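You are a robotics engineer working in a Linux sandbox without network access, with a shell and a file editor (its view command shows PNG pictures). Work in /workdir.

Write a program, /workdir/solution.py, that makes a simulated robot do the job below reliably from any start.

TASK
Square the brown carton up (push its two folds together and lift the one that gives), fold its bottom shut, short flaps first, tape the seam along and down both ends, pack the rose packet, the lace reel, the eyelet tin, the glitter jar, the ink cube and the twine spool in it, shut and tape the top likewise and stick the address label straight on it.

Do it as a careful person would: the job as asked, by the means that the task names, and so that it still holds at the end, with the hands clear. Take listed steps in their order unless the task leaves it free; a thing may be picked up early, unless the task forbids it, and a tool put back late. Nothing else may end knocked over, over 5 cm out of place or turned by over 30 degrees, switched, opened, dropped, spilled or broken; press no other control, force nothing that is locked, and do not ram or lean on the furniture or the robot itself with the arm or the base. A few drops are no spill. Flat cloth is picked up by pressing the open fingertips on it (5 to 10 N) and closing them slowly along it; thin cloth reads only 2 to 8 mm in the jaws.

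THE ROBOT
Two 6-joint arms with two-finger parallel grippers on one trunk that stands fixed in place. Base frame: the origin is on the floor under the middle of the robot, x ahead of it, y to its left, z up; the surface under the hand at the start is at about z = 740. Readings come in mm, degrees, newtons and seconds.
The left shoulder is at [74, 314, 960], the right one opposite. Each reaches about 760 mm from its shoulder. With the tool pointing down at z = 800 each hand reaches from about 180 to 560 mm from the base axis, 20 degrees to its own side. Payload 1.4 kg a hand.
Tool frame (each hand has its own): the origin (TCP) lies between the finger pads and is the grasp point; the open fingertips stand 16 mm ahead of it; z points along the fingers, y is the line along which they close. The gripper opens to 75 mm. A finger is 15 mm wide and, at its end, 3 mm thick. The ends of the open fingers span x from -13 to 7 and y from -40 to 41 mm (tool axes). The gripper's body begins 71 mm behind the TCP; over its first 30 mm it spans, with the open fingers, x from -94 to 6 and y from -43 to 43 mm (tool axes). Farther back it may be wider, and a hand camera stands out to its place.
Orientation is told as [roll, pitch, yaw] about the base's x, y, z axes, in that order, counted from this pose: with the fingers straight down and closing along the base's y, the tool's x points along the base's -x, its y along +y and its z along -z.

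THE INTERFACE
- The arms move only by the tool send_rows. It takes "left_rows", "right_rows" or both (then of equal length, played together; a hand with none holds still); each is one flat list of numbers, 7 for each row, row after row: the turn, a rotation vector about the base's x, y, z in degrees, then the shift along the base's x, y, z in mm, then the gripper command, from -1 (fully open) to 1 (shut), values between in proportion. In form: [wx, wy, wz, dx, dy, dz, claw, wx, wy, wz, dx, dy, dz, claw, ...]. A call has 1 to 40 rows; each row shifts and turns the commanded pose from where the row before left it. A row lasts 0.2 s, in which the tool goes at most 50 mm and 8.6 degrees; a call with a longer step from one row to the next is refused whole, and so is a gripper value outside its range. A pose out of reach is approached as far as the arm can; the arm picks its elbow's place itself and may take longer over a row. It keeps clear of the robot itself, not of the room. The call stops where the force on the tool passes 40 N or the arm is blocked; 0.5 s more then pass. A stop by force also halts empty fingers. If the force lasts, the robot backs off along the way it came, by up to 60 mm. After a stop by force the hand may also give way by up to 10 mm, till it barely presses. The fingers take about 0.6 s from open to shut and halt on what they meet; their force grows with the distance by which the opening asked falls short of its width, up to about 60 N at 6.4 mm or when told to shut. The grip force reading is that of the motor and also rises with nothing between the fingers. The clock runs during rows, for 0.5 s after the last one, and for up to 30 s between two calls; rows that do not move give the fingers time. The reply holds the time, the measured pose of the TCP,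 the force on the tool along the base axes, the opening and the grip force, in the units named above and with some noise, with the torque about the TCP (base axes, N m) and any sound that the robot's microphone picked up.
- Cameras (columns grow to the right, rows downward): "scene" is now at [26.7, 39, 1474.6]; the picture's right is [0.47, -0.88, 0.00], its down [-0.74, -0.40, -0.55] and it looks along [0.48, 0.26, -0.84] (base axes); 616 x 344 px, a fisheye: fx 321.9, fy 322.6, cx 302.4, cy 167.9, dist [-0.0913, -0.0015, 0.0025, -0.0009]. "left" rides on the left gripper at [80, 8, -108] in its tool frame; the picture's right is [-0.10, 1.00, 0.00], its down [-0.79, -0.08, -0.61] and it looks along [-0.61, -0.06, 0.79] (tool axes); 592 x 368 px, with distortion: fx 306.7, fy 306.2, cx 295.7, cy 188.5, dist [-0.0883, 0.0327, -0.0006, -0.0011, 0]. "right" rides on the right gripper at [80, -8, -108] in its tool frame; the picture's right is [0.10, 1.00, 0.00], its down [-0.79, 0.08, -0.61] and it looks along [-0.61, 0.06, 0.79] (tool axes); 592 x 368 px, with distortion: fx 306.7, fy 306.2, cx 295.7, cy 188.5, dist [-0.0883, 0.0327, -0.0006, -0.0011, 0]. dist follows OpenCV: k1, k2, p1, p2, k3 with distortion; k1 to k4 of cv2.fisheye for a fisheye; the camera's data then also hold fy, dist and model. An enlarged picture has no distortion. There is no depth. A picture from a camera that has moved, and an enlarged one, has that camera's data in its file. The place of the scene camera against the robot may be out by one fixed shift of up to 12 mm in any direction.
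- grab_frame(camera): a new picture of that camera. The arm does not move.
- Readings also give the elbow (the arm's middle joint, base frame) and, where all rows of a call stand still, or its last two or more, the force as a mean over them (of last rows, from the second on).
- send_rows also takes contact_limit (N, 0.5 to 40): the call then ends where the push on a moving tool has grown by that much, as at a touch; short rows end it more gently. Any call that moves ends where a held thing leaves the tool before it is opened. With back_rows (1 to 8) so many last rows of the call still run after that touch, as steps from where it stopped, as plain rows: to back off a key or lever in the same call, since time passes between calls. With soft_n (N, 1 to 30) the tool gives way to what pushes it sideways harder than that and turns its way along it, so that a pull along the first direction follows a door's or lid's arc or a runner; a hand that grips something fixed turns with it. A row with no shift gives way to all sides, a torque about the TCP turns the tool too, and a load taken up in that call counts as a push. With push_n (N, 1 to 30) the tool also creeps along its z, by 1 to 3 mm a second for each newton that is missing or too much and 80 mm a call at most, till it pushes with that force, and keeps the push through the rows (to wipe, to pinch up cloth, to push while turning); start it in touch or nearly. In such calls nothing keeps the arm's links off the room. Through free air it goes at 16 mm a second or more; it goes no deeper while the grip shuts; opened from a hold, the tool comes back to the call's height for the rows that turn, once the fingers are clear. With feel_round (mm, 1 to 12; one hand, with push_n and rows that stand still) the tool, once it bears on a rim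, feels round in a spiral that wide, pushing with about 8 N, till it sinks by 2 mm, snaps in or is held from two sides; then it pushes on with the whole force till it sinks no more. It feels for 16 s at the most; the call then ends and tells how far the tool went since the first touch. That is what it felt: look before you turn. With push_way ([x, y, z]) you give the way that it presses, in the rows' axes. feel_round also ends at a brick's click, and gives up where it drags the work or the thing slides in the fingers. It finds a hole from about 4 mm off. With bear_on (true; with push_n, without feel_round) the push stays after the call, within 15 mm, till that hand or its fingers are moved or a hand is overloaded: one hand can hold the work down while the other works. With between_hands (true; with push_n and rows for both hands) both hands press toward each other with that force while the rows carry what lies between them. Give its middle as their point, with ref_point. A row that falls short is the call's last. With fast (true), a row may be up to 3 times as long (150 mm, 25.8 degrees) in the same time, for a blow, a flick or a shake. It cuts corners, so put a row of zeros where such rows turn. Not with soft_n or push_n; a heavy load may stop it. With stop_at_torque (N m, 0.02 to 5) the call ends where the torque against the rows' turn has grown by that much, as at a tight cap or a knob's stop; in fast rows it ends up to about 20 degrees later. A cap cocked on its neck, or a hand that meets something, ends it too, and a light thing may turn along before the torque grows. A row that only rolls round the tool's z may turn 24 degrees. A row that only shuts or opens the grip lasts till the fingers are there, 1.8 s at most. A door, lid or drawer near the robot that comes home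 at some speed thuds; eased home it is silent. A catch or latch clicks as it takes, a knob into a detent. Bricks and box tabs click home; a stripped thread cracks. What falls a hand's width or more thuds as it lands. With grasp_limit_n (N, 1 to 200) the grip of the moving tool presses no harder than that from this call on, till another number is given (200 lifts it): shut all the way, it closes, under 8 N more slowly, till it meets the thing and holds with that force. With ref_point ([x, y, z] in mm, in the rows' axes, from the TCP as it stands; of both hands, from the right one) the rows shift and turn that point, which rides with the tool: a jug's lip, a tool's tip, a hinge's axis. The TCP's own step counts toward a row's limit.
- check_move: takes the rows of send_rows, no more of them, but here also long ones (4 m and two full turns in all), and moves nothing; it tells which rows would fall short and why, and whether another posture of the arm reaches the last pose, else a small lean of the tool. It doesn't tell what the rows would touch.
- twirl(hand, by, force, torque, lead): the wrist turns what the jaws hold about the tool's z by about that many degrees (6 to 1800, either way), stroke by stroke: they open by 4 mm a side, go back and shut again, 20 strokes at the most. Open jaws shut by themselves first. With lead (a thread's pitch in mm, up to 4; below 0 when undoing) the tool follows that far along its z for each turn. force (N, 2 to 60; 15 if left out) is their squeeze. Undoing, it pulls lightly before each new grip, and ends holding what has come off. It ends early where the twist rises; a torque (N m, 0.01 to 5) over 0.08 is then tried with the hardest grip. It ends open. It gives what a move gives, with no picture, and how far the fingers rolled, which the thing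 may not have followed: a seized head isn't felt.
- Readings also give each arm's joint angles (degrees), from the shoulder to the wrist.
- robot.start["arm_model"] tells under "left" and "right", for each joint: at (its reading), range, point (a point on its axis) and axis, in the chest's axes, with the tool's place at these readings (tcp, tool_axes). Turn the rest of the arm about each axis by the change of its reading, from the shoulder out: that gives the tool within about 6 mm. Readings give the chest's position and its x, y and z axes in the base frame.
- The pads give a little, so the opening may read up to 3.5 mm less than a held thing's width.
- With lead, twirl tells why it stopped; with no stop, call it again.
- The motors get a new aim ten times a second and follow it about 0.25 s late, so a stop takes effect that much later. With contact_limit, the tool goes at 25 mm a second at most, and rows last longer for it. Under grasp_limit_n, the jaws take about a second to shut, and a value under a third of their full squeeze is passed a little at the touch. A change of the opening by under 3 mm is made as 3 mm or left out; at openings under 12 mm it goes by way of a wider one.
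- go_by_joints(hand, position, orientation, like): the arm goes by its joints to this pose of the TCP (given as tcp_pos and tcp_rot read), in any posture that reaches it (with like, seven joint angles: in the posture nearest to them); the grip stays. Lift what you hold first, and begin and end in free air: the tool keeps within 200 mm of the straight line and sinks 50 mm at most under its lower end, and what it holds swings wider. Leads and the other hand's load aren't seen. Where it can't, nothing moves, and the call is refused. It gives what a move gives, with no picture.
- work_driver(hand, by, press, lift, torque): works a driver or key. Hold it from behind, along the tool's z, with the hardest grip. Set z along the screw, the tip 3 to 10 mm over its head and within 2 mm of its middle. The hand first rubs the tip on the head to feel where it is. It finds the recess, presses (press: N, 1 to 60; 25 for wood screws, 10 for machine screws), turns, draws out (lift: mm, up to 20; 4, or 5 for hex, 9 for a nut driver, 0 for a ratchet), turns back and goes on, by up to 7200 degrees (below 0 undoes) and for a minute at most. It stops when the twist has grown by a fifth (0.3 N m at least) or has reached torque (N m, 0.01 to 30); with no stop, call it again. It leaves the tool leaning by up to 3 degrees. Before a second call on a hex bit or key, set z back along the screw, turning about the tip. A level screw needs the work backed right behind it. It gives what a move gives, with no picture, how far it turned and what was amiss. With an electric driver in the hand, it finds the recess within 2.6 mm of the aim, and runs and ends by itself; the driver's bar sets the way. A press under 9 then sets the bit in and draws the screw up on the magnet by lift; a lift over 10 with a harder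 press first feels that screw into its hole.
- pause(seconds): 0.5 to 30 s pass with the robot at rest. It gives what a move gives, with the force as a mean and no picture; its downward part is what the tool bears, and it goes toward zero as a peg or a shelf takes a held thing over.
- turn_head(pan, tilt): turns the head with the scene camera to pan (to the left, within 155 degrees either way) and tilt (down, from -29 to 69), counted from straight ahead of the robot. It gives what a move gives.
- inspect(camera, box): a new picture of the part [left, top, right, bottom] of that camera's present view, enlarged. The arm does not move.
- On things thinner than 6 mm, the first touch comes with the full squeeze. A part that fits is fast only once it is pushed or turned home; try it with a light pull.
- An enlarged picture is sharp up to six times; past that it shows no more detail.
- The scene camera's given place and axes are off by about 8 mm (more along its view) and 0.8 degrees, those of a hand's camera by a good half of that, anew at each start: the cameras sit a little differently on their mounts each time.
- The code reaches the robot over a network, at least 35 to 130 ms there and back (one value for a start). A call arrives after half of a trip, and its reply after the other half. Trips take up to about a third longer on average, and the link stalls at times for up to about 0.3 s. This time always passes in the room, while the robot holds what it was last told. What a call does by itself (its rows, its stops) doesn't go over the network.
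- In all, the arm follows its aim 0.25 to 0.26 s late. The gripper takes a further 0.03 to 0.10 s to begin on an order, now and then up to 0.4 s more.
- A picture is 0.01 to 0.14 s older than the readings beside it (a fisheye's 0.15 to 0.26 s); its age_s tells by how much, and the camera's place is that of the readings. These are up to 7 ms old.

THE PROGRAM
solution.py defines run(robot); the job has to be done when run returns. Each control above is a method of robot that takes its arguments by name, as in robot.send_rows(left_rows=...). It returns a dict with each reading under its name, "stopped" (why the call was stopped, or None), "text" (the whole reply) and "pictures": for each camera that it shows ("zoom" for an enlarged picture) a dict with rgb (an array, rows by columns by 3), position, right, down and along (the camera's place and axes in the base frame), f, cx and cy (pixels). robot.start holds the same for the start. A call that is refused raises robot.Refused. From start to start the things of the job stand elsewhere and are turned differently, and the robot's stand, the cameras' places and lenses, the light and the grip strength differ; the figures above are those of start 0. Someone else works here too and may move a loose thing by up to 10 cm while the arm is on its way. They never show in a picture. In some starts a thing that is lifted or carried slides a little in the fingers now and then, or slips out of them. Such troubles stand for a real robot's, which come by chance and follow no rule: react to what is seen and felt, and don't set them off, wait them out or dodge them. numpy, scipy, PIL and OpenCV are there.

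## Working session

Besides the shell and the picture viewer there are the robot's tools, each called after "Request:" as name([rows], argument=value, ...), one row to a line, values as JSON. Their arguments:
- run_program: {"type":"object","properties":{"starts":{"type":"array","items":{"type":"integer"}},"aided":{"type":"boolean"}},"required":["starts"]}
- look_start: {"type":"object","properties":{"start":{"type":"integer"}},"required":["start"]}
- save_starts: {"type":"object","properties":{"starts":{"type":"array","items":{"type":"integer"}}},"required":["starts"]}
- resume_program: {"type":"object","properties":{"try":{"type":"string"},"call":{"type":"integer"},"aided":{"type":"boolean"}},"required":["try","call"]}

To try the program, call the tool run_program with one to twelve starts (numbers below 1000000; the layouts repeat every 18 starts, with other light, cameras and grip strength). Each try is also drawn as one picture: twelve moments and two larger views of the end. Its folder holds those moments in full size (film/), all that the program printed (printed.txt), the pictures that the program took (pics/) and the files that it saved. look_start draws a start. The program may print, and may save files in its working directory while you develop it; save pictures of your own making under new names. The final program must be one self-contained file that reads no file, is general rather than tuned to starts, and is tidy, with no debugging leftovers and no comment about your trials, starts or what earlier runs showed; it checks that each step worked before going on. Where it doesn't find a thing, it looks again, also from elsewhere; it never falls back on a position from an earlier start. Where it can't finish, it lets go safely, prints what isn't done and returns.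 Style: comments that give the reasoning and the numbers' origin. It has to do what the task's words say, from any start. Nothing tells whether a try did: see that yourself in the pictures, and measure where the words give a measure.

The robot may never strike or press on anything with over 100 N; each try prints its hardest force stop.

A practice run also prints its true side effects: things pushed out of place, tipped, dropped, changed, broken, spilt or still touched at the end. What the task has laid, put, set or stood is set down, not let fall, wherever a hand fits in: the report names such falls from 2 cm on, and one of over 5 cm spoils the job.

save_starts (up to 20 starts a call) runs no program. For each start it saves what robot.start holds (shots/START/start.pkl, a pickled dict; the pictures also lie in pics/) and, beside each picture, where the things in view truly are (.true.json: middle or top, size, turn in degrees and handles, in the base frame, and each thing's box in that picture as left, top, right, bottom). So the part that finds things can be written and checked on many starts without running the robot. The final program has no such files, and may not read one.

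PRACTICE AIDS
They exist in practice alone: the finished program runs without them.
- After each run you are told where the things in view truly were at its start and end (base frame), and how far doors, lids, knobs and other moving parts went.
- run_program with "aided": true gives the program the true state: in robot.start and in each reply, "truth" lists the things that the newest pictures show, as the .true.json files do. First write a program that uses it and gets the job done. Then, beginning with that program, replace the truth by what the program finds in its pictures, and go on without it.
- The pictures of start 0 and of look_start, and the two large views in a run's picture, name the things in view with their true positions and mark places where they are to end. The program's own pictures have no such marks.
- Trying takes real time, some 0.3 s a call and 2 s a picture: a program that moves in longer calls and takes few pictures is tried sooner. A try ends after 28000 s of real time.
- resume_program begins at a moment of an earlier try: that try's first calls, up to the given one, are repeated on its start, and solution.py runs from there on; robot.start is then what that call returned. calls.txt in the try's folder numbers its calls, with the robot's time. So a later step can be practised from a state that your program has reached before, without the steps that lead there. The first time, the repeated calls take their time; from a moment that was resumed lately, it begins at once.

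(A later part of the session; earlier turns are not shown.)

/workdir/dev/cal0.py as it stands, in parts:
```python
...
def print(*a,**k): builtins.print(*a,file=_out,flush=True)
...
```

```bash
cd /workdir/dev; for f in e9 e10 e11 e12 e13 e14 e15 e16 e17 e18; do echo "#### $f"; cat $f.py; done
```

```text
#### e9
def run(robot):
    b=CBot(robot)
    b.tj('left',A(400,164,850),rpy(0,0,0),1); b.tgo('left',A(400,164,743),step=15); b.tgo('left',A(400,275,743),step=10);b.tby('left',[0,-10,0]);b.tby('left',[0,0,80])
    t=np.radians(40); R=frame(A(np.sin(t),0,-np.cos(t)),x=EY); o=39*R[:,1]+3*R[:,0]
    y=0
    RR=rpy(36,0,0); oR=39*RR[:,1]+3*RR[:,0]
    b.tj('left',A(262,y,830)+o,R,-1)
    exact(b,'left',A(260,y,746.5)+o,step=15); b.st('a',['left'])
    b.tby('left',[18,0,0],step=3); b.st('b',['left']); pin=(b.tip('left')-o)*[1,1,0]+[2,0,743.5]+o
    lgo(b,{'left':loaded('left',pin,R,A(0,0,-14),-1)},step=3); b.st('c',['left']); print(b.tip('left')-o)
    P=cframe(b)
    b.tj('right',P(310,-10,830)+oR,RR,-1); exact(b,'right',P(305,-10,743)+oR,step=12); b.tgo('right',P(286,-10,743)+oR,step=4); b.st('g',SIDE)
    for th in (6,18):
        a=np.radians(th); b.tgo('right',P(120+170*np.cos(a)-8,-10,735+170*np.sin(a))+oR,step=4); b.st(f'h{th}',SIDE,True)
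    RR=rpy(52,0,0); oR=39*RR[:,1]+3*RR[:,0]
    b.tgo('right',P(120+170*np.cos(a)-8,-10,735+170*np.sin(a))+oR,RR,step=4,turn=3); b.st(f'h2',SIDE,True)
    b.tgo('left',pin+[0,0,4],R,step=3); b.st('i',SIDE,True)
    b.tby('left',[-8,0,10],step=3); b.st('i2',SIDE,True)
    b.tby('left',[-5,0,70]); P=cframe(b); b.st('j')
    RL=rpy(-25,0,0)
    b.tj('left',P(-132,-10,850),RL,1); exact(b,'left',P(-132,-10,742),step=10); b.tby('left',[0,-6,0]);b.tby('left',[0,0,-7]); b.st('k',SIDE,True)
    P=cframe(b)
    for th in (22,30,45,60,75,90,100):
        a=np.radians(th); b.tplay({'right':b.tl('right',P(120+170*np.cos(a)-20,-10,735+170*np.sin(a))+oR,step=6),'left':b.tl('left',None,rpy(-25-max(0,th-60)*.5,0,0),turn=2)}); b.st(f'l{th}',SIDE,True)
    for d in (20,20,20,30,30):
        b.tby('right',[0,-d,0],step=6); b.st(f'm{d}',[],True)
    b.take(robot.pause(seconds=10)); b.st('n')
#### e10
def run(robot):
    b=CBot(robot); rng=np.random.default_rng(0); D=[]; t0=time.time()
    h='left'; p0,R0=b.cmd[h]
    # each probe: via a high pose with the same tool direction, then down and in toward the body
    while len(D)<260:
        p=A(rng.uniform(100,400),rng.uniform(-150,260),rng.uniform(750,1100))
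        t=np.radians(rng.uniform(0,95)); a=np.radians(rng.uniform(-130,40)); z=A(np.sin(t)*np.cos(a),np.sin(t)*np.sin(a),-np.cos(t))
        R=frame(z,x=-EX*np.cos(t)-EZ*np.sin(t)); R=R@rot(EZ,rng.uniform(-120,120))
        q,m=ik(h,p,R)
        if m<3: continue
        P=chain(h,q)[2]
        if min(np.hypot(*P[3][:2]),np.hypot(*P[5][:2]),np.hypot(*(p-80*z)[:2]))>260: continue
        b.cmd[h]=(p0,R0); path=b.swing(h,p,R,1,step=80,turn=20)[-40:]; rows=[]; a0,b0=p0,R0
        for pp,RR,c in path: rows+=[*rvec(RR@b0.T),*(pp-a0),1]; a0,b0=pp,RR
        try: r=robot.check_move(left_rows=[float(x) for x in rows])
        except robot.Refused as e: print('ref',e); continue
        D.append(([ik(h,pp,RR)[0] for pp,RR,c in path],r['text']))
        if len(D)<8: print(list(r.keys()),len(path),r['text'][:600])
    pickle.dump(D,open('D.pkl','wb'))
#### e11
def run(robot):
    b=CBot(robot); b.st('a',SIDE)
    b.tgo('left',b.tip('left')*[1,1,0]+[0,0,746],step=3)
    b.tplay({h:b.tl(h,b.ctip(h)+[0,-150,0],step=12) for h in SIDE}); b.st('b',SIDE,True)
    def to(th,dz=-3,du=0,tl=10):
        a=np.radians(th); RR=rpy(tl,0,0); oR=-39*RR[:,1]+3*RR[:,0]
        b.tgo('right',P(120+170*np.cos(a)+du-70,0,747+170*np.sin(a)+dz)+oR,RR,step=8,turn=3); b.st(f'l{th}',['right'],True)
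    P=cframe(b); to(90,-4)
    b.tby('left',[0,130,60]);b.tby('left',[0,100,100])
    for m in (135,155,172):
        for th in range(105,m,15): to(th)
        to(m)
        for th in (m-20,m-40,90,70,50): 
            to(th,8,3)
        print('-')
        to(70,2,-2);to(90,-4)
#### e12
def run(robot):
    b=CBot(robot)
    c=b.pic('scene')
    for t in b.truth:
        if 'gun' in t['name'] or 'tape' in t['name']: print(t)
    G=A(440,-412,769)
    for i,cp in enumerate([A(400,-400,1010),A(470,-410,930),A(330,-560,930),A(400,-250,900),A(280,-420,930)]):
        p,R=look_pose('right',cp,G+[[0,0,0],[70,15,0],[40,0,0],[60,0,0],[0,0,0]][i])
        q,m=ik('right',p,R); print(i,p,q,m)
        if m<0 or (p+16*R[:,2])[2]<815: continue
        b.jgo('right',p,R,-1); c=b.pic('right',tag=f'g{i}')
        b.zoom(A(520,-395,769),170,'right',f'z{i}',c)
    for t in b.truth:
        if 'gun' in t['name'] or 'tape' in t['name']: print(t)
    b.save()
#### e13
def run(robot):
    b=CBot(robot); b.st('a',SIDE); P=cframe(b); print(tilt(b,'left'),tilt(b,'right'))
    A0=b.tip('left')*[1,1,0]+[0,0,746]
    def to(th,ro,lr=None,dz=0,tag=None,du=0):
        a=np.radians(th); RR=rpy(ro,0,0); oR=39*RR[:,1]+3*RR[:,0]
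        up=P(120-70+du,-5,746+172*np.sin(a)+dz)
        g={'right':b.tl('right',up-39*RR[:,1]+3*RR[:,0],RR,step=6,turn=3)}
        if lr is not None: g['left']=b.tl('left',A0+[0,172*np.cos(a),0],rpy(lr,0,0),step=6,turn=3)
        b.tplay(g); b.st(tag or f'l{th}',g,True)
    to(91,12,-40,3)
    to(100,12,-45,2); to(110,12,-52); to(120,12,-58,-2)
    b.tby('left',[0,30,5],step=6); b.st('b',SIDE,True); b.tgo('left',b.ctip('left')+[0,160,170],rpy(-20,0,0))
    for th,ro in ((130,8),(140,5),(150,0),(160,0),(168,0)): to(th,ro)
    for th in (160,150,135,120,100): to(th,0,tag=f'r{th}')
    b.tby('right',[0,0,30],step=5); b.st('c',[],True)
    b.take(robot.pause(seconds=10)); b.st('d')
#### e14
def run(robot):
    b=CBot(robot); b.st('a'); P=cframe(b); U=P(1,0,0)-P(0,0,0); V=P(0,1,0)-P(0,0,0)
    b.tgo('right',b.tip('right')+[0,-150,0],rpy(20,-20,0)); park(b,['right'])
    al=np.radians(38); R=rot(-U,12)@frame(np.cos(al)*V+np.sin(al)*U,x=np.sin(al)*V-np.cos(al)*U)
    tip=P(20,-137+30,913)
    b.tj('left',P(-200,-50,1060),rot(-U,20)@R,-.3); b.st('a2')
    b.tj('left',P(-30,-170,1010),rot(-U,10)@R,-.3); b.st('b',['left'],True)
    exact(b,'left',tip-55*R[:,2],R); b.st('c',['left'],True)
    b.tgo('left',tip,step=10); b.st('d',['left'],True)
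    b.tplay({'left':[(*b.tc['left'],1)]*6},grasp_limit_n=20); b.st('e',['left'],True)
    C0=P(0,0,828); R0=rot(-U,12); rel=tip-C0; Rrel=R0.T@R
    def at(p,yaw,C): 
        M=rot(EZ,yaw)@rot(-U,p); return C+M@rel,M@Rrel
    for p,yaw in ((12,0),(25,0),(45,0),(65,0),(85,0),(91,2)):
        a=np.radians(p); C=A(380,-20,740+137*np.sin(a)+88*np.cos(a)+min(30,p-12))
        b.tgo('left',*at(p,yaw,C),step=15,turn=4)
    b.tgo('left',*at(90,2,A(380,-20,880)),step=5); b.st(f'z',['left'])
    b.tplay({'left':[(*b.tc['left'],-.2)]*4}); b.st('o',['left'],True)
    b.tby('left',-60*b.tc['left'][1][:,2],step=10); b.st('q',['left'],True)
    C,U=stand(b); print(C,U); U=U*np.sign(U[1])
    def pose(h,phi,out=0,r=62):
        n=U*SIDE[h]; a=np.radians(phi); t=np.radians(np.interp(phi,[0,90,135],[55,35,20]))
        return C+n*(122-r*np.sin(a)+(3+out)*np.cos(a))+EZ*(925+r*np.cos(a)+(3+out)*np.sin(a)),frame(-n*np.sin(t)-EZ*np.cos(t),x=n)
    b.tj('left',pose('left',0,60)[0]+[0,0,70],pose('left',0)[1],1)
    b.tplay({h:b.ts(h,*pose(h,0,40),1) for h in SIDE}); b.st('s',SIDE,True)
    for phi in (0,10,25,45,60,75,90,105,120,130):
        b.tplay({h:b.tl(h,*pose(h,phi),step=6,turn=3) for h in SIDE}); b.st(f'f{phi}',SIDE,True)
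    for phi in (110,90,70,50):
        b.tplay({h:b.tl(h,*pose(h,phi),step=6,turn=3) for h in SIDE}); b.st(f'g{phi}',[],True)
#### e15
def run(robot):
    b=CBot(robot)
    C,U=stand(b); print(C,U); U=U*np.sign(U[1])
    def pose(h,phi,out=0,r=62,t2=22):
        n=U*SIDE[h]; a=np.radians(phi); t=np.radians(np.interp(phi,[0,90,135,160],[55,35,t2,t2-15])); out=np.interp(phi,[100,140],[0,4])
        return C+n*(122-r*np.sin(a)+(3+out)*np.cos(a))+EZ*(925+r*np.cos(a)+(3+out)*np.sin(a)),frame(-n*np.sin(t)-EZ*np.cos(t),x=n)
    def go(phis,hs=SIDE,**k):
        for phi in phis: b.tplay({h:b.tl(h,*pose(h,phi,**k),step=6,turn=3) for h in hs})
        b.st(f'f{phi}',hs if phi>120 else [])
    for w in (0,0,5,30):
        go((70,90,110,130))
        if w: b.take(robot.pause(seconds=w))
        go((110,90,70,50))
    go((70,90,110,130),['left'],t2=10)
    for p in (140,150,160): go((p,),['left'],t2=10)
    go((130,110,90,70,50),['left'],t2=10)
#### e16
def run(robot):
    b=CBot(robot)
    b.tplay({h:b.tl(h,b.ctip(h)+[0,90*SIDE[h],60]) for h in SIDE}); park(b,['right'])
    C,U=stand(b); print(C,U); U=U*np.sign(U[1]); N=np.cross(U,EZ)
    al=np.radians(50); R=frame(-np.sin(al)*U-np.cos(al)*EZ,x=U); tip=C+87*N+20*U+EZ*990
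    b.tgo('left',tip-75*R[:,2],R,-.2); b.st('a',['left'],True)
    b.tgo('left',tip,step=10); b.tplay({'left':[(*b.tc['left'],1)]*6},grasp_limit_n=20); b.st('b',['left'],True)
    y0=np.degrees(np.arctan2(U[1],U[0])); C1=A(400,-20,0)
    for f in (0,.33,.66,1):
        M=rot(EZ,f*(180-y0)); b.tgo('left',C+f*(C1-C)+M@(tip-C)+[0,0,16],M@R,step=15,turn=4)
    b.tby('left',[0,0,-16],step=5); b.tplay({'left':[(*b.tc['left'],-.2)]*4}); b.tby('left',-60*b.tc['left'][1][:,2],step=10); b.st('c',['left'],True)
    C,U=stand(b); print(C,U); U=U*np.sign(U[0]); N=np.cross(EZ,U)
    def pose(h,phi,out=0,r=55):
        n=N*SIDE[h]; a=np.radians(phi); t=np.radians(np.interp(phi,[0,90],[55,40]))
        return C+n*(87-r*np.sin(a)+(3+out)*np.cos(a))+EZ*(928+r*np.cos(a)+(3+out)*np.sin(a)),frame(-n*np.sin(t)-EZ*np.cos(t),x=-U)
    b.tby('left',[0,70,0],claw=1)
    b.tplay({h:b.ts(h,*pose(h,0,40),1) for h in SIDE}); b.st('s',SIDE,True)
    for phi in (0,10,20,30,45,60,75,90,97):
        b.tplay({h:b.tl(h,*pose(h,phi),step=6,turn=3) for h in SIDE}); b.st(f'f{phi}',SIDE,True)
#### e17
def run(robot):
    b=CBot(robot)
    C,U=stand(b); U=U*np.sign(U[1])
    def pose(h,phi,out=0,r=62):
        n=U*SIDE[h]; a=np.radians(phi); t=np.radians(np.interp(phi,[0,90,130,150,170],[55,35,30,22,12])); out=np.interp(phi,[100,140],[0,3])
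        return C+n*(122-r*np.sin(a)+(3+out)*np.cos(a))+EZ*(925+r*np.cos(a)+(3+out)*np.sin(a)),frame(-n*np.sin(t)-EZ*np.cos(t),x=n)
    for phi in (70,90,110,130,145,160,172):
        b.tplay({h:b.tl(h,*pose(h,phi),step=6,turn=3) for h in SIDE})
        if phi>140: b.st(f'o{phi}',SIDE,True)
    b.take(robot.pause(seconds=10))
    for phi in (150,130,110,90,60): b.tplay({h:b.tl(h,*pose(h,phi),step=10,turn=4) for h in SIDE})
    b.st('r')
    b.tplay({h:b.tl(h,b.ctip(h)+[0,90*SIDE[h],60]) for h in SIDE}); park(b,['right'])
    C,U=stand(b); print(C,U); U=U*np.sign(U[1]); N=np.cross(U,EZ)
    al=np.radians(50); R=frame(-np.sin(al)*U-np.cos(al)*EZ,x=U); tip=C+87*N+20*U+EZ*990
    b.tgo('left',tip-75*R[:,2],R,-.2); b.st('a',['left'],True)
    b.tgo('left',tip,step=10); b.tplay({'left':[(*b.tc['left'],1)]*6},grasp_limit_n=20); b.st('b',['left'],True)
    y0=np.degrees(np.arctan2(U[1],U[0])); C1=A(400,-20,0)
    for f in (0,.33,.66,1):
        M=rot(EZ,f*(180-y0)); b.tgo('left',C+f*(C1-C)+M@(tip-C)+[0,0,16],M@R,step=15,turn=4)
    b.tby('left',[0,0,-16],step=5); b.tplay({'left':[(*b.tc['left'],-.2)]*4}); b.tby('left',-60*b.tc['left'][1][:,2],step=10); b.st('c',['left'],True)
    C,U=stand(b); print(C,U); U=U*np.sign(U[0]); N=np.cross(EZ,U)
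    def pose(h,phi,out=0,r=55):
        n=N*SIDE[h]; a=np.radians(phi); t=np.radians(np.interp(phi,[0,90],[55,40]))
        return C+n*(87-r*np.sin(a)+(3+out)*np.cos(a))+EZ*(928+r*np.cos(a)+(3+out)*np.sin(a)),frame(-n*np.sin(t)-EZ*np.cos(t),x=-U)
    b.tby('left',[0,70,0],claw=1)
    b.tplay({h:b.ts(h,*pose(h,0,40),1) for h in SIDE}); b.st('s',SIDE,True)
    for phi in (0,10,20,30,45,60,75,90,97):
        ok=b.tplay({h:b.tl(h,*pose(h,phi),step=6,turn=3) for h in SIDE}); b.st(f'f{phi}',SIDE,True)
        if not ok: break
#### e18
def run(robot):
    b=CBot(robot); C,U=stand(b); U=U*np.sign(U[0]); N=np.cross(EZ,U); print(C,U)
    b.tby('left',[0,15,30],step=8); b.tby('left',[0,25,50])
    R=leaned(-35,35); o=3*R[:,0]
    b.tgo('left',C-70*U+8*N+EZ*1010+o,R,-1); b.st('a',SIDE,True)
    b.tgo('left',C-70*U+8*N+EZ*965+o,step=8); b.tgo('left',C-70*U+EZ*931+o,step=6); b.st('b',SIDE,True)
    lgo(b,{'left':loaded('left',C-70*U+EZ*930+o,R,A(0,0,-12),-1)},step=3); b.st('c',SIDE,True)
    b.tby('right',[0,-10,25],step=8); b.tby('right',[0,-120,40]); b.st('d',SIDE,True)
    park(b,['right']); O,G=gun(b)
    R=G@gun_tool(25,1); tip=O+G@A(30,0,0)+16*R[:,2]
    b.tj('right',tip+[0,0,90],R,-.5); exact(b,'right',tip+[0,0,40]); b.pic('right',tag='e'); exact(b,'right',tip,step=10); b.st('f',['right'],True)
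    b.tplay({'right':[(*b.tc['right'],1)]*5},grasp_limit_n=200); b.st('g',['right'],True); gun(b)
    b.tby('right',[0,0,40],step=10); b.st('h',['right'],True); gun(b); b.show('h',['right']); b.pic('right',tag='h2')
    G=rot(EZ,65); O=A(300,-400,769); R=G@gun_tool(25,1); tip=O+G@A(30,0,0)+16*R[:,2]
    b.tgo('right',tip+[0,0,40],R); gun(b); b.tgo('right',tip,step=8); b.st('i',['right'],True)
    b.tplay({'right':[(*b.tc['right'],-.5)]*4}); b.tby('right',[0,0,90]); O,G=gun(b)
    R=G@gun_tool(22,-1); tip=O+G@A(40,0,0)+16*R[:,2]
    b.tj('right',tip+[0,0,90],R); exact(b,'right',tip+[0,0,40]); exact(b,'right',tip,step=10); b.st('j',['right'],True); print(b.q('right'))
    b.tplay({'right':[(*b.tc['right'],1)]*5}); b.st('k',['right'],True); gun(b); b.show('k',['right'])
    b.tby('right',[0,0,60],step=10); b.st('l',['right'],True); gun(b); b.show('l',['right'])
```

```bash
cd /workdir/dev; for f in e22 e23 e24 e28 e29; do echo "#### $f"; cat $f.py; done; cat mk.sh last.sh mont.py; cat cal1.py cal2.py
```

```text
#### e22
def run(robot):
    b=CBot(robot); C,U=stand(b); U=U*np.sign(U[0]); S=Stroke(b,REL,C+4*U,U,926); g=S.g; to=S.to; N=S.N
    b.tby('right',[0,0,120])
    p,R,_=g.cmd(S.P(110,40)-N*130,66,S.psi); b.tj('right',p+16*R[:,2],R)
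    to(125,50,72,step=20); to(160,15,72,step=15); to(155,-50,75,step=12); to(150,-50,75); gun(b); print(g.now()[0])
    to(136,-50,75,(-3,0),step=3)
    for z in (-40,-30,-20,-10): to(136,z,75,(-3,0),step=3)
    to(136,0,75,(-1.5,0),step=3); to(134,10,73,(0,-1),step=3); to(123.5,12.5,72,(0,-4),step=3)
    for s in (110,95,80,65,50): to(s,12.5,72,(0,-4),step=4)
    gun(b); print(g.now()[0])
    RL=leaned(-35,35)
    b.tgo('left',b.tip('left')+[0,0,5],RL,step=6); b.tby('left',[0,0,20]); b.st('up')
    R=frame(-N*np.sin(.75)-EZ*np.cos(.75),x=-U)
    b.tgo('left',C+58*N-20*U+EZ*965,R,1); b.zoom(C+EZ*930,330,tag='a',ref=S.ref)
    b.tgo('left',C+58*N-20*U+EZ*932,step=6); lgo(b,{'left':loaded('left',C+58*N-20*U+EZ*930,R,A(0,0,-10))},step=3); b.st('a2',['left'])
    for s,e in ((20,62),(-20,55),(-60,48),(-100,42),(-118,40)): to(s,12.5,e,(0,-4),step=5)
    to(-135,10,40,(0,-1),step=3); to(-141,-8,40,(0,0),step=3); to(-136,-10,40,(3,0),'c',3)
    for z in (-20,-30,-40,-55): to(-136,z,40,(3,0),step=3)
    gun(b); print(g.now()[0])
    for e in (48,55,62,70): to(-136,-55,e,(3,0),step=3)
    to(-150,-55,70,step=3); to(-170,-30,70,step=5);to(-170,40,70,step=10); b.take(robot.pause(seconds=2))
    b.tby('left',[0,0,25],step=6); b.tby('left',[0,100,60]); b.st('e')
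    p,R,_=g.cmd(A(400,-230,900),20,30); b.tgo('right',b.ctip('right')+[0,-60,0]); b.tj('right',p+16*R[:,2],R)
    b.zoom(C+EZ*900,380,tag='f',ref=S.ref); far_look(b,C,880,'g')
#### e23
def run(robot):
    b=CBot(robot); C,U=stand(b); U=U*np.sign(U[0]); S=Stroke(b,REL,C+4*U,U,926); g=S.g; to=S.to; N=S.N
    RL=leaned(-35,35); S.hold=(b.tip('left'),RL,14,-1)
    b.tby('right',[0,0,120])
    p,R,_=g.cmd(S.P(110,40)-N*130,66,S.psi); b.tj('right',p+16*R[:,2],R)
    to(125,50,72,step=20); to(160,15,72,step=15); to(150,-65,75,step=12)
    to(136,-65,75,(-3,0),step=3)
    for z,f in ((-65,5),(-58,5),(-58,7),(-50,7),(-50,9),(-42,9),(-30,9),(-20,9),(-12,9)): to(136,z,75,(-f,0),step=3)
    b.st('w')
    to(136,-8,75,(-2,0),step=3); to(134,10,73,(0,-1),step=3); to(123.5,12.5,72,(0,-4),step=3)
    for s,f in ((123,8),(110,8),(95,8),(80,8),(65,8),(50,8)): to(s,12.5,72,(0,-f),step=4)
    b.st('x'); S.hold=None
    b.tgo('left',b.tip('left')+[0,0,5],RL,step=6); b.tby('left',[0,0,20]); b.st('up')
    b.tplay({'left':[(*b.tc['left'],1)]*6})
    R=frame(-N*np.sin(.75)-EZ*np.cos(.75),x=-U)
    b.tgo('left',C+58*N-40*U+EZ*965,R,1); b.zoom(C+EZ*930,330,tag='a',ref=S.ref)
    b.tgo('left',C+58*N-40*U+EZ*932,step=6); S.hold=(b.tip('left'),R,14,1)
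    for s,e,f in ((50,72,8),(25,65,7),(0,60,6),(-25,55,5),(-50,50,4),(-75,45,8),(-100,42,8),(-118,40,8)): to(s,12.5,e,(0,-f),step=5)
    to(-120,12.5,40,(0,-2),step=3); to(-135,10,40,(0,-1),step=3); to(-141,-8,40,(0,0),step=3); to(-136,-10,40,(3,0),'c',3)
    for z,f in ((-10,5),(-10,7),(-10,9),(-20,9),(-30,9),(-40,9),(-55,9),(-65,9)): to(-136,z,40,(f,0),step=3)
    b.st('y')
    for e in (48,55,62,70): to(-136,-65,e,(6,0),step=3)
    to(-150,-65,70,step=3); to(-170,-30,70,step=5);to(-170,40,70,step=10); b.take(robot.pause(seconds=2))
    b.tgo('left',b.tip('left')+[0,0,25],R,step=6); b.tby('left',[0,100,60]); b.st('e')
    b.tgo('right',b.ctip('right')+[80,-60,0]); b.tj('right',A(300,-330,900),rot(EZ,65)@gun_tool(22,-1))
    b.zoom(C+EZ*900,380,tag='f',ref=S.ref)
#### e24
def run(robot):
    b=CBot(robot); C,U=stand(b); U=U*np.sign(U[0]); N=np.cross(EZ,U); print(C,U)
    R=rot(EZ,65)@gun_tool(22,-1); b.tgo('right',A(300,-380,790),R); b.tgo('right',A(300,-380,752),step=6); b.tplay({'right':[(*b.tc['right'],-.5)]*4}); b.tby('right',[0,0,120]); gun(b)
    for k,(z0,zm,z1,off) in enumerate(((876,935,864,0),(864,895,794,20))):
        c=C+z0*EZ-off*U; p0=32
        b.tplay({h:b.ts(h,*sq(h,c+50*EZ,N,p0+20,70),-1) for h in SIDE})
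        sql(b,c,N,p0,0,20,30); b.st(f'a{k}',SIDE,True)
        sql(b,c,N,p0,0,5); b.st(f'b{k}',SIDE); sql(b,c,N,p0,7,4); b.st(f'c{k}',SIDE,True)
        C=A(400,0,0); N=EY; U=EX; z1+=off; zm+=off
        for j,(z,dp) in enumerate(((z0+20,0),(zm-5,15),(zm,30),(zm,50),(zm-10,70),(z1+20,90),(z1-3,90))):
            sql(b,C+z*EZ,N,p0+dp,7); b.st(f'd{k}{j}',SIDE if j in(0,3,6) else [],True)
        sql(b,C+z1*EZ,N,p0+90,0,4); sql(b,C+z1*EZ,N,p0+90,0,6,30); sql(b,C+(z1+60)*EZ,N,p0+60,0,20,70); b.st(f'e{k}',[],True)
        t=b.T('brown carton'); print(t)
#### e28
def run(robot):
    b=fresh(robot); C,U=stand(b); U=U*np.sign(U[0]); N=np.cross(EZ,U); print(C,U); b.st('0',SIDE)
    def go(c,th,F,out=0,step=4):
        n=N; t=np.radians(48); R=rot(N,th/3-20)@frame(-n*np.sin(t)-EZ*np.cos(t),x=-U)
        goal={'right':loaded('right',*sq('right',c,N,33+th,out,30),F*N,-.15),'left':loaded('left',c+n*(91+out),R,-F*N,1)}
        n=max(len(b.line(h,g[0],g[1],None,step,4,b.tc[h])) for h,g in goal.items())
        return b.tplay({h:[(p,R,g[2]) for p,R,_ in b.line(h,g[0],g[1],start=b.tc[h],n=n)] for h,g in goal.items()})
    c=C+821*EZ; F=9
    go(c+40*EZ,0,0,40,20); go(c,0,0,20,10); go(c,0,0); b.st('a',SIDE); go(c,0,F); b.st('b',SIDE,True)
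    c1=A(400,0,0)
    for j,(th,z) in enumerate(((0,840),(20,880),(45,910),(70,905),(90,882),(90,862))):
        go((c+(c1-c)*th/90)*[1,1,0]+z*EZ,th,F,step=6); b.st(f'd{j}',SIDE,True)
    c=c1+z*EZ; go(c,90,0); b.st('e0'); go(c,90,0,25); go(c+20*EZ,60,0,70,10); b.st('e',[],True)
    park(b,['right']); b.tby('left',[0,40,40])
    b.st('f'); t=b.T('brown carton'); print(t)
    V=rot(EZ,c_yaw(b,t))@EX; N=np.cross(EZ,V); W=A(*t['centre'][:2],0)+87*N; print(W,V)
    al=np.radians(38); R=rot(N,8)@frame(np.cos(al)*V-np.sin(al)*N,x=np.sin(al)*V+np.cos(al)*N)
    tip=W-107*V+985*EZ
    b.tj('left',tip-55*R[:,2]+[0,0,70],rot(N,10)@R,-.3); exact(b,'left',tip-55*R[:,2],R); b.st('g',['left'],True)
    b.tgo('left',tip,step=10); b.tplay({'left':[(*b.tc['left'],1)]*6},grasp_limit_n=30); b.st('h',['left'],True)
    C0=W+863.5*EZ; R0=rot(N,8); rel=tip-C0; Rrel=R0.T@R; y0=np.degrees(np.arctan2(V[1],V[0]))
    def at(p,yaw,C): M=rot(EZ,yaw)@rot(N,p); return C+M@rel,M@Rrel
    for p,yaw in ((12,0),(25,0),(45,10),(65,30),(85,60),(90,90-y0)):
        a=np.radians(p); C=A(380,-20,740+54*np.sin(a)+124*np.cos(a)+min(30,p))
        b.tgo('left',*at(p,yaw,C),step=15,turn=4); b.st(f'u{p}',[],True)
    b.tgo('left',*at(90,90-y0,A(380,-20,795)),step=5); b.st('z',['left'])
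    b.tplay({'left':[(*b.tc['left'],-.2)]*4}); b.tby('left',-60*b.tc['left'][1][:,2],step=10); b.st('q',['left'],True); print(b.T('brown carton'))
def c_yaw(b,t): return (t['yaw']+45)%90-45
#### e29
def run(robot):
    b=fresh(robot)
    def go(c,F,out=0,step=4):
        goal={h:loaded(h,c+N*SIDE[h]*(91+out),rot(N,-15)@frame(-N*SIDE[h]*.74-EZ*.67,x=-U),-SIDE[h]*F*N,1) for h in SIDE}
        n=max(len(b.line(h,g[0],g[1],None,step,4,b.tc[h])) for h,g in goal.items())
        return b.tplay({h:[(p,R,g[2]) for p,R,_ in b.line(h,g[0],g[1],start=b.tc[h],n=n)] for h,g in goal.items()})
    F=12
    for u,z in ((0,905),(0,870),(0,855),(0,845),(0,835),(-100,870),(-100,845),(100,870),(-25,832)):
        C,U=stand(b); U=U*np.sign(U[0]); N=np.cross(EZ,U); c=C+u*U+z*EZ
        go(c,0,20,20); go(c,0); go(c,F); z0=b.tip('left')[2]; go(c+10*EZ,F,step=3); b.st(f'{u} {z} z0 %.0f'%z0,SIDE)
        if z==832: break
        go(c,F); go(c,0); go(c,0,20,10)
    for j,(x,z) in enumerate(((0,860),(0,885),(0,905),(0,915),(0,922),(0,930),(0,935),(20,900),(50,875),(60,845),(60,838))):
        go((c+x*U)*[1,1,0]+z*EZ,F,step=4); b.st(f'd{j}',SIDE,True)
    c=(c+x*U)*[1,1,0]+z*EZ; go(c,0); go(c,0,40,10); b.st('e',[],True)
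#!/bin/bash
# usage: mk.sh file... : joins the base and the given parts into solution.py
cd /workdir/dev; cat base.py "$@" > ../solution.py; python3 -m py_compile ../solution.py
#!/bin/bash
# prints the newest run's log; further args: cols width pictures
cd /workdir/runs; cd $(ls -d [0-9]* | sort -n | tail -1); pwd; sed 's/np.float64//g; s/(the readings are from.*//' out.txt | cut -c1-${W:-200} | tail -${N:-60}; [ $# -gt 0 ] && ../../dev/mont.py "$@" $(ls ${G:-none} 2>/dev/null)
#!/usr/bin/env python3
import sys,glob
from PIL import Image, ImageDraw
cols=int(sys.argv[1]); w=int(sys.argv[2]); fs=sys.argv[3:]
ims=[Image.open(f).convert('RGB') for f in fs]
ims=[i.resize((w,int(i.height*w/i.width)),Image.LANCZOS) for i in ims]
rows=[ims[i:i+cols] for i in range(0,len(ims),cols)]
m=Image.new('RGB',(w*min(cols,len(ims)),sum(max(i.height for i in r) for r in rows)));y=0;k=0
for r in rows:
    for j,i in enumerate(r):
        ImageDraw.Draw(i).text((3,3),fs[k].split('/')[-1][:-4],fill=(255,255,0));k+=1;m.paste(i,(j*w,y))
    y+=max(i.height for i in r)
m.save('/tmp/a.png')
from base import *
def tau(h,q):
    p,Rt,P,Ax,Rs=chain(h,q)
    ms=[(1,1.47,(P[1]+P[2])/2),(2,.98,(P[2]+P[3])/2),(3,.47,(P[3]+P[4])/2),(4,.4,P[4]*.3+P[5]*.7),(5,.8,p-100*Rt[:,2]-35*Rt[:,0])]
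    return np.array([sum(np.dot(Ax[i],np.cross(c-P[i],-9.81*m*EZ))/1000 for k,m,c in ms if k>=i) for i in range(6)])
def table_tint(rgb):
    im=rgb[::3,::3].astype(float)+4;a=np.log(im[...,0]/im[...,1]);b=np.log(im[...,1]/im[...,2])
    g=(a<-.01)&(b>.1)&(im[...,1]>50)
    return np.exp(np.median(a[g])) if g.sum()>50 else .9
def brown(c):
    im=c['rgb'].astype(np.float32);return im[...,0]-table_tint(c['rgb'])*im[...,1]
def sample(img,uv):
    uv=uv.astype(np.float32);return cv2.remap(img,uv[...,0],uv[...,1],cv2.INTER_LINEAR,borderMode=cv2.BORDER_REPLICATE)
def outline(segs,step=6):
    P=[];N=[];Tn=[]
    for a,b,n in segs:
        a,b=np.array(a,float),np.array(b,float);k=max(2,int(np.linalg.norm(b-a)/step))
        for t in (np.arange(k)+.5)/k: P.append(a+(b-a)*t);N.append(n);Tn.append(unit(b-a))
    return np.array(P),np.array(N,float),np.array(Tn)
def flat_edges():
    S=[];zt=13.8
    zl=lambda u:7+(u+120)*.04
    for s in (-1,1):
        S+=[((56,137*s,zt),(284,137*s,zt),(0,s,0)),((287,56*s,zt),(287,134*s,zt),(1,0,0)),((53,56*s,zt),(53,134*s,zt),(-1,0,0)),
            ((47,52*s,zt),(47,130*s,zt),(1,0,0)),((-117,52*s,7),(-117,130*s,7),(-1,0,0)),((-114,133.5*s,7),(44,133.5*s,zt),(0,s,0))]
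    return outline(S)
def find_edges(c,img,P,N,T,reach,minc):
    uv=project(c,P);t=project(c,P+T)-uv;t/=np.linalg.norm(t,axis=1)[:,None];n=np.c_[-t[:,1],t[:,0]]
    n*=np.sign(((project(c,P+N)-uv)*n).sum(1))[:,None]
    H,W=img.shape;depth=(P-c['position'])@c['along']
    dirn=depth/np.linalg.norm(P-c['position'],axis=1)
    s=np.arange(-reach-3,reach+3.1,.5)
    prof=sum(sample(img,uv[:,None]+s[None,:,None]*n[:,None]+k*t[:,None]) for k in (-1.5,0,1.5))/3
    k=np.exp(-np.linspace(-3,3,13)**2/2)*np.linspace(-3,3,13);k/=k[k>0].sum()
    d=-np.stack([prof[:,i:i+13]@k for i in range(len(s)-12)],1);s=s[6:-6]
    i=np.argmax(d*np.exp(-(s/reach)**2/2),1);r=np.arange(len(P));i=np.clip(i,1,len(s)-2)
    a,b,e=d[r,i-1],d[r,i],d[r,i+1]
    off=s[i]+.5*np.clip((a-e)/(2*(a-2*b+e)-1e-6),-1,1)
    m=uv+off[:,None]*n
    ok=(b>minc)&(dirn>.55)&(m[:,0]>4)&(m[:,0]<W-5)&(m[:,1]>4)&(m[:,1]<H-5)&(abs(off)<reach-.6)
    return m,n,ok
def finger_mask(c):
    im=cv2.blur(c['rgb'].astype(np.float32),(3,3));m=(im.max(2)<80)&(im.max(2)-im.min(2)<22)
    m=cv2.morphologyEx(m.astype(np.uint8),cv2.MORPH_OPEN,np.ones((9,9)))
    return cv2.dilate(m,np.ones((13,13)))
def moved(c,dp,R,about=None):
    about=c['position'] if about is None else about
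    return dict(c,position=about+R@(c['position']-about)+dp,right=R@c['right'],down=R@c['down'],along=R@c['along'])
def gn(f,x,sig,scale,its=4):
    for _ in range(its):
        r=f(x);J=np.array([(f(x+1e-3*s*e)-r)/(1e-3*s) for s,e in zip(sig,np.eye(len(x)))]).T
        w=1/(1+(r/scale)**2)**2/scale**2
        x=x-np.linalg.solve(J.T@(J*w[:,None])+np.diag(1/sig**2),J.T@(w*r)+x/sig**2)
    return x
def register(c,P,N,T,hand=True):
    img=brown(c);mask=finger_mask(c) if hand else np.zeros(img.shape,np.uint8)
    if hand:
        valid=cv2.erode(1-mask,np.ones((1,1)))
    x=np.zeros(6);sig=A(5,5,5,2,2,2);minc=.25*np.percentile(img[img>15],50)
    for reach in (24,16,10,6,4,3):
        cam=moved(c,x[:3],from_rvec(x[3:]))
        m,n,ok=find_edges(cam,img,P,N,T,reach,minc)
        ok&=sample(mask,m[None])[0]==0
        f=lambda x:((project(moved(c,x[:3],from_rvec(x[3:])),P[ok])-m[ok])*n[ok]).sum(1)
        x=gn(f,x,sig,reach/3)
    return x,m,n,ok,f(x)
if __name__=='__main__':
    L=pickle.load(open('../runs/004_start0/log.pkl','rb'))
    P,N,T=flat_edges();Rc=rot(EZ,-90);Pw=P@Rc.T+A(405,35,740)
    out=[];ims=[]
    for l in L[:35]:
        c=l['pic']
        if l['cam']=='scene' and 'model' in c: continue
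        if (brown(c)>15).sum()<3000: continue
        x,m,n,ok,r=register(c,Pw,N@Rc.T,T@Rc.T,l['cam']!='scene')
        print(l['cam'],x,ok.sum(),'%.2f'%np.median(abs(r)) if ok.sum() else '',(abs(r)>1).sum())
        out.append((l,P[ok],m[ok],n[ok]))
        im=c['rgb'].copy()
        for u in project(moved(c,x[:3],from_rvec(x[3:])),Pw[ok]): cv2.circle(im,(int(u[0]+.5),int(u[1]+.5)),1,(0,0,255),-1)
        ims.append(im[:368,:592])
    pickle.dump(out,open('/tmp/e.pkl','wb'))
from cal1 import *
import sys
np.set_printoptions(precision=2)
E=pickle.load(open('/tmp/e.pkl','rb'))
P,N,T=flat_edges()
NP=24
def cam_of(l,v):
    c=l['pic'];h=l['cam']
    if h=='scene': return moved(c,v[3:6],from_rvec(v[6:9]))
    a,m,sg,ba=v[9+NP*(h=='right'):][:NP].reshape(4,6)
    q=l['q'][h];p0,R0=l['fk'];p1,R1=fk(h,q+a+(SAG+sg)*l['tau'])
    c=moved(c,R0@m[:3],R0@from_rvec(m[3:])@R0.T)
    c=moved(c,p1-p0,R1@R0.T,p0)
    return moved(c,ba[:3],from_rvec(ba[3:]),A(60,300*SIDE[h],919))
SAG=A(0,.05,.2,.36,.4,0)
for l,*_ in E:
    if l['cam']!='scene': l['fk']=fk(l['cam'],l['q'][l['cam']]);l['tau']=tau(l['cam'],l['q'][l['cam']])
    l['img']=brown(l['pic']);l['mask']=finger_mask(l['pic'])*(l['cam']!='scene')
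def world(v,P): return P@rot(EZ,-90+v[2]).T+A(405+v[0],35+v[1],740)
for name,cs,bs,br in (('free carton',20,1e-3,1e-3),('fixed',1e-2,1e-3,1e-3),('fixed+base',1e-2,3,.5)):
    sig=np.r_[cs,cs,cs/5,8,8,8,.8,.8,.8,np.tile(np.r_[[1.5]*6,[3]*3,[.4]*3,[1e-3,.1,.15,.2,.2,1e-3],[bs]*3,[br]*3],2)]
    v=np.zeros(len(sig));obs=[(l,p,m,n) for l,p,m,n in E]
    for it,(sc,reach) in enumerate(((3,0),(1.5,5),(.7,3),(.5,3))):
        if reach:
            obs=[]
            for l,*_ in E:
                Rc=rot(EZ,-90);m,n,ok=find_edges(cam_of(l,v),l['img'],world(v,P),N@Rc.T,T@Rc.T,reach,10);ok&=sample(l['mask'],m[None])[0]==0
                obs.append((l,P[ok],m[ok],n[ok]))
        f=lambda v:np.concatenate([((project(cam_of(l,v),world(v,p))-m)*n).sum(1) for l,p,m,n in obs])/3
        v=gn(f,v,sig,sc/3,3) if 0 else gn(lambda v:f(v)*3,v,sig/3,sc,3)
    print(name,np.percentile(abs(f(v)*3),[50,75,90]),len(f(v)));print(v[:9]);print(v[9:].reshape(8,6))
    for h,tip,R in (('left',A(405,160,743),rpy(10,0,0)),('right',A(405,-260,738),rpy(25,0,0))):
        a,m,sg,ba=v[9+NP*(h=='right'):][:NP].reshape(4,6)
        q=ik(h,tip-16*R[:,2],R)[0];OFF={'left':A(.78,.2,-.6,-1.26,-.3,-.72),'right':A(-.62,.14,-.86,.8,.95,.38)}
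        q=q-OFF[h]-SAG*tau(h,q);p,Rt=fk(h,q+a+(SAG+sg)*tau(h,q));p=p+16*Rt[:,2];o=A(60,300*SIDE[h],919);print(h,tip,o+ba[:3]+from_rvec(ba[3:])@(p-o))
```

View /workdir/start0/pics/000_scene.png

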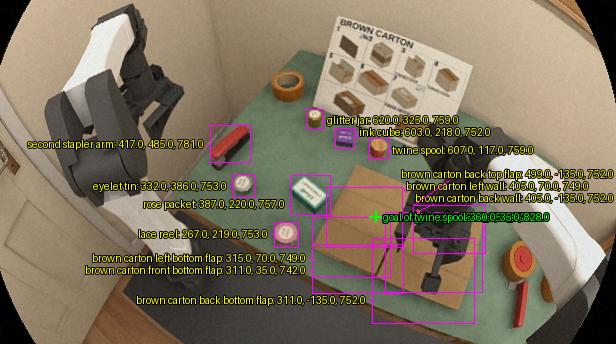

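```bash
cd /workdir; ls runs | tail -15; ls runs/050_start0; ls runs/050_start0/film; cat shots/0/pics/*scene.true.json | head -c 7000; tail -3 runs/050_start0/calls.txt | cut -c1-200
```

```text
036_start0
037_start0
038_start0
039_start0
040_start0
041_start0
042_start0
043_start0
044_start0
045_start0
046_start0
047_start0
048_start0
049_start0
050_start0
calls.txt
d0.png
d1.png
d10.png
d2.png
d3.png
d4.png
d5.png
d6.png
d7.png
d8.png
d9.png
e.png
film
film.png
out.txt
pics
printed.txt
solution.py
00_452s.png
01_465s.png
02_479s.png
03_495s.png
04_509s.png
05_527s.png
06_539s.png
07_552s.png
08_557s.png
09_561s.png
10_569s.png
11_573s.png
{"time_s": 0.0, "things": [{"name": "brown carton", "centre": [405.0, 35.0, 742.0], "size": [240.0, 101.0, 4.0], "yaw": -90.0, "tilt": 0, "foot_top_z": [740.0, 743.0]}, {"name": "rose packet", "centre": [387.0, 220.0, 757.0], "size": [85.0, 52.0, 34.0], "yaw": 75.0, "tilt": 0, "foot_top_z": [740.0, 774.0], "box": [291, 175, 330, 215]}, {"name": "brown carton inside", "top": [360.0, 35.0, 828.0], "size": [228.0, 158.0], "yaw": -90.0}, {"name": "lace reel", "centre": [267.0, 219.0, 753.0], "size": [54.0, 54.0, 26.0], "yaw": 16.0, "tilt": 0, "foot_top_z": [740.0, 766.0], "box": [274, 222, 298, 247]}, {"name": "eyelet tin", "centre": [332.0, 386.0, 753.0], "size": [52.0, 52.0, 26.0], "yaw": 11.0, "tilt": 0, "foot_top_z": [740.0, 766.0], "box": [233, 174, 254, 197]}, {"name": "glitter jar", "centre": [620.0, 325.0, 759.0], "size": [45.0, 45.0, 39.0], "yaw": 45.0, "tilt": 0, "foot_top_z": [740.0, 779.0], "box": [307, 109, 323, 129]}, {"name": "ink cube", "centre": [603.0, 218.0, 752.0], "size": [50.0, 50.0, 24.0], "yaw": 109.0, "tilt": 0, "foot_top_z": [740.0, 764.0], "box": [335, 128, 355, 148]}, {"name": "twine spool", "centre": [607.0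, 117.0, 759.0], "size": [46.0, 46.0, 38.0], "yaw": -140.0, "tilt": 0, "foot_top_z": [740.0, 778.0], "box": [369, 138, 388, 159]}, {"name": "address label", "centre": [640.0, -180.0, 815.0], "size": [76.0, 114.0, 0.0], "yaw": -90.0, "tilt": 0, "foot_top_z": [814.0, 816.0]}, {"name": "brown carton back bottom flap", "centre": [311.0, -135.0, 752.0], "handles": [[276.0, -174.0, 752.0]], "moves": "turns", "axis": [0.0, -1.0, 0.0], "pivot": [354.0, -135.0, 752.0], "now": 0.0, "shut_open": [90.0, 0.0], "box": [372, 238, 474, 323]}, {"name": "brown carton front bottom flap", "centre": [311.0, 35.0, 742.0], "handles": [[276.0, 74.0, 742.0]], "moves": "turns", "axis": [0.0, 1.0, 0.0], "pivot": [354.0, 35.0, 742.0], "now": 0.0, "shut_open": [90.0, 0.0], "box": [312, 244, 403, 293]}, {"name": "brown carton left bottom flap", "centre": [315.0, 70.0, 749.0], "handles": [[280.0, 43.0, 750.0]], "moves": "turns", "axis": [0.0, -1.0, 0.03], "pivot": [358.0, 70.0, 749.0], "now": 0.0, "shut_open": [90.0, 0.0], "box": [312, 217, 390, 277]}, {"name": "brown carton back wall", "centre": [405.0, -135.0, 752.0], "moves": "turns", "axis": [-1.0, 0.0, 0.0], "pivot": [405.0, -255.0, 750.0], "now": 178.0, "shut_open": [90.0, 0.0], "box": [385, 212, 482, 292]}, {"name": "brown carton left wall", "centre": [405.0, 70.0, 749.0], "moves": "turns", "axis": [-1.0, 0.0, 0.0], "pivot": [405.0, -15.0, 750.0], "now": 2.0, "shut_open": [90.0, 0.0], "box": [326, 187, 402, 247]}, {"name": "brown carton back top flap", "centre": [499.0, -135.0, 752.0], "handles": [[534.0, -135.0, 752.0]], "moves": "turns", "axis": [0.0, 1.0, 0.0], "pivot": [456.0, -135.0, 752.0], "now": 0.0, "shut_open": [90.0, 0.0], "box": [413, 205, 485, 253]}, {"name": "second stapler arm", "centre": [417.0, 485.0, 781.0], "handles": [[375.0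, 488.0, 796.0]], "moves": "turns", "axis": [-0.09, -1.0, 0.0], "pivot": [474.0, 480.0, 764.0], "now": -0.0, "shut_open": [0.0, 9.0], "box": [210, 125, 250, 162]}]}439 571.5 s send_rows
440 573.1 s send_rows
441 573.2 s grab_frame
```

```bash
cd /workdir
python3 - <<'E'
import pickle,json,glob,numpy as np
np.set_printoptions(precision=1,suppress=True,linewidth=200)
L=pickle.load(open('runs/004_start0/log.pkl','rb'))
seen=set()
for l in L:
    p=l['pic'];k=(l['cam'],p['rgb'].shape,tuple(p.keys()))
    if k not in seen: seen.add(k);print(k,p['f'],p['right'])
for n in range(18):
    s=pickle.load(open(f'shots/{n}/start.pkl','rb'))
    T={}
    for f in glob.glob(f'shots/{n}/pics/*.true.json'):
        for t in json.load(open(f))['things']: T[t['name']]=t
    c=T['brown carton']
    print(n,s['left_tcp_pos'],s['right_tcp_pos'],s['head pan, tilt'],c['centre'],c['yaw'],c['foot_top_z'],s['chest position'])
print(s.keys())
E
```

```text
('scene', (344, 616, 3), ('position', 'right', 'down', 'along', 'f', 'cx', 'cy', 'fy', 'dist', 'model', 'age_s', 'rgb')) 321.9 [ 0. -1.  0.]
('scene', (616, 616, 3), ('position', 'right', 'down', 'along', 'f', 'cx', 'cy', 'age_s', 'rgb')) 935.2 [ 0. -1.  0.]
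('left', (368, 592, 3), ('position', 'right', 'down', 'along', 'f', 'cx', 'cy', 'fy', 'dist', 'model', 'age_s', 'rgb')) 306.7 [-0.1  0.9 -0.5]
('right', (368, 592, 3), ('position', 'right', 'down', 'along', 'f', 'cx', 'cy', 'fy', 'dist', 'model', 'age_s', 'rgb')) 306.7 [-0.8  0.5 -0.1]
('right', (373, 592, 3), ('position', 'right', 'down', 'along', 'f', 'cx', 'cy', 'age_s', 'rgb')) 676.1 [0.2 1.  0.2]
0 [213.5, 504.8, 1028.3] [268.5, -51.9, 958.3] [28.2, 56.8] [405.0, 35.0, 742.0] -90.0 [740.0, 743.0] [-0.1, -0.0, 959.9]
1 [317.3, 235.1, 987.3] [324.9, -77.5, 958.4] [10.4, 35.6] [454.0, 7.0, 742.0] -78.0 [740.0, 743.0] [0.0, -0.0, 959.9]
2 [283.5, 177.5, 1018.4] [268.2, -54.6, 985.3] [-2.7, 49.4] [441.0, -62.0, 742.0] -87.0 [740.0, 743.0] [0.0, -0.1, 960.0]
3 [282.3, 569.3, 958.2] [325.8, -75.5, 958.5] [4.3, 59.0] [482.0, -10.0, 742.0] -78.0 [740.0, 743.0] [-0.1, -0.1, 959.8]
4 [319.2, 100.6, 958.1] [352.9, -174.6, 958.6] [-15.9, 68.8] [413.0, -99.0, 742.0] -98.0 [740.0, 743.0] [-0.1, -0.0, 960.0]
5 [317.0, 106.0, 958.2] [259.4, -85.8, 1010.5] [-17.0, 46.8] [382.0, -89.0, 742.0] -97.0 [740.0, 743.0] [0.1, -0.1, 960.1]
6 [309.1, 125.9, 958.2] [253.2, -102.0, 1015.3] [-4.2, 58.3] [355.0, -115.0, 742.0] -90.0 [740.0, 743.0] [-0.0, 0.1, 959.8]
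7 [284.1, 177.9, 1016.2] [284.4, -425.3, 957.5] [22.6, 65.8] [348.0, 33.0, 742.0] -103.0 [740.0, 743.0] [-0.1, -0.2, 960.0]Traceback (most recent call last):
  File "<stdin>", line 13, in <module>
KeyError: 'brown carton'
```

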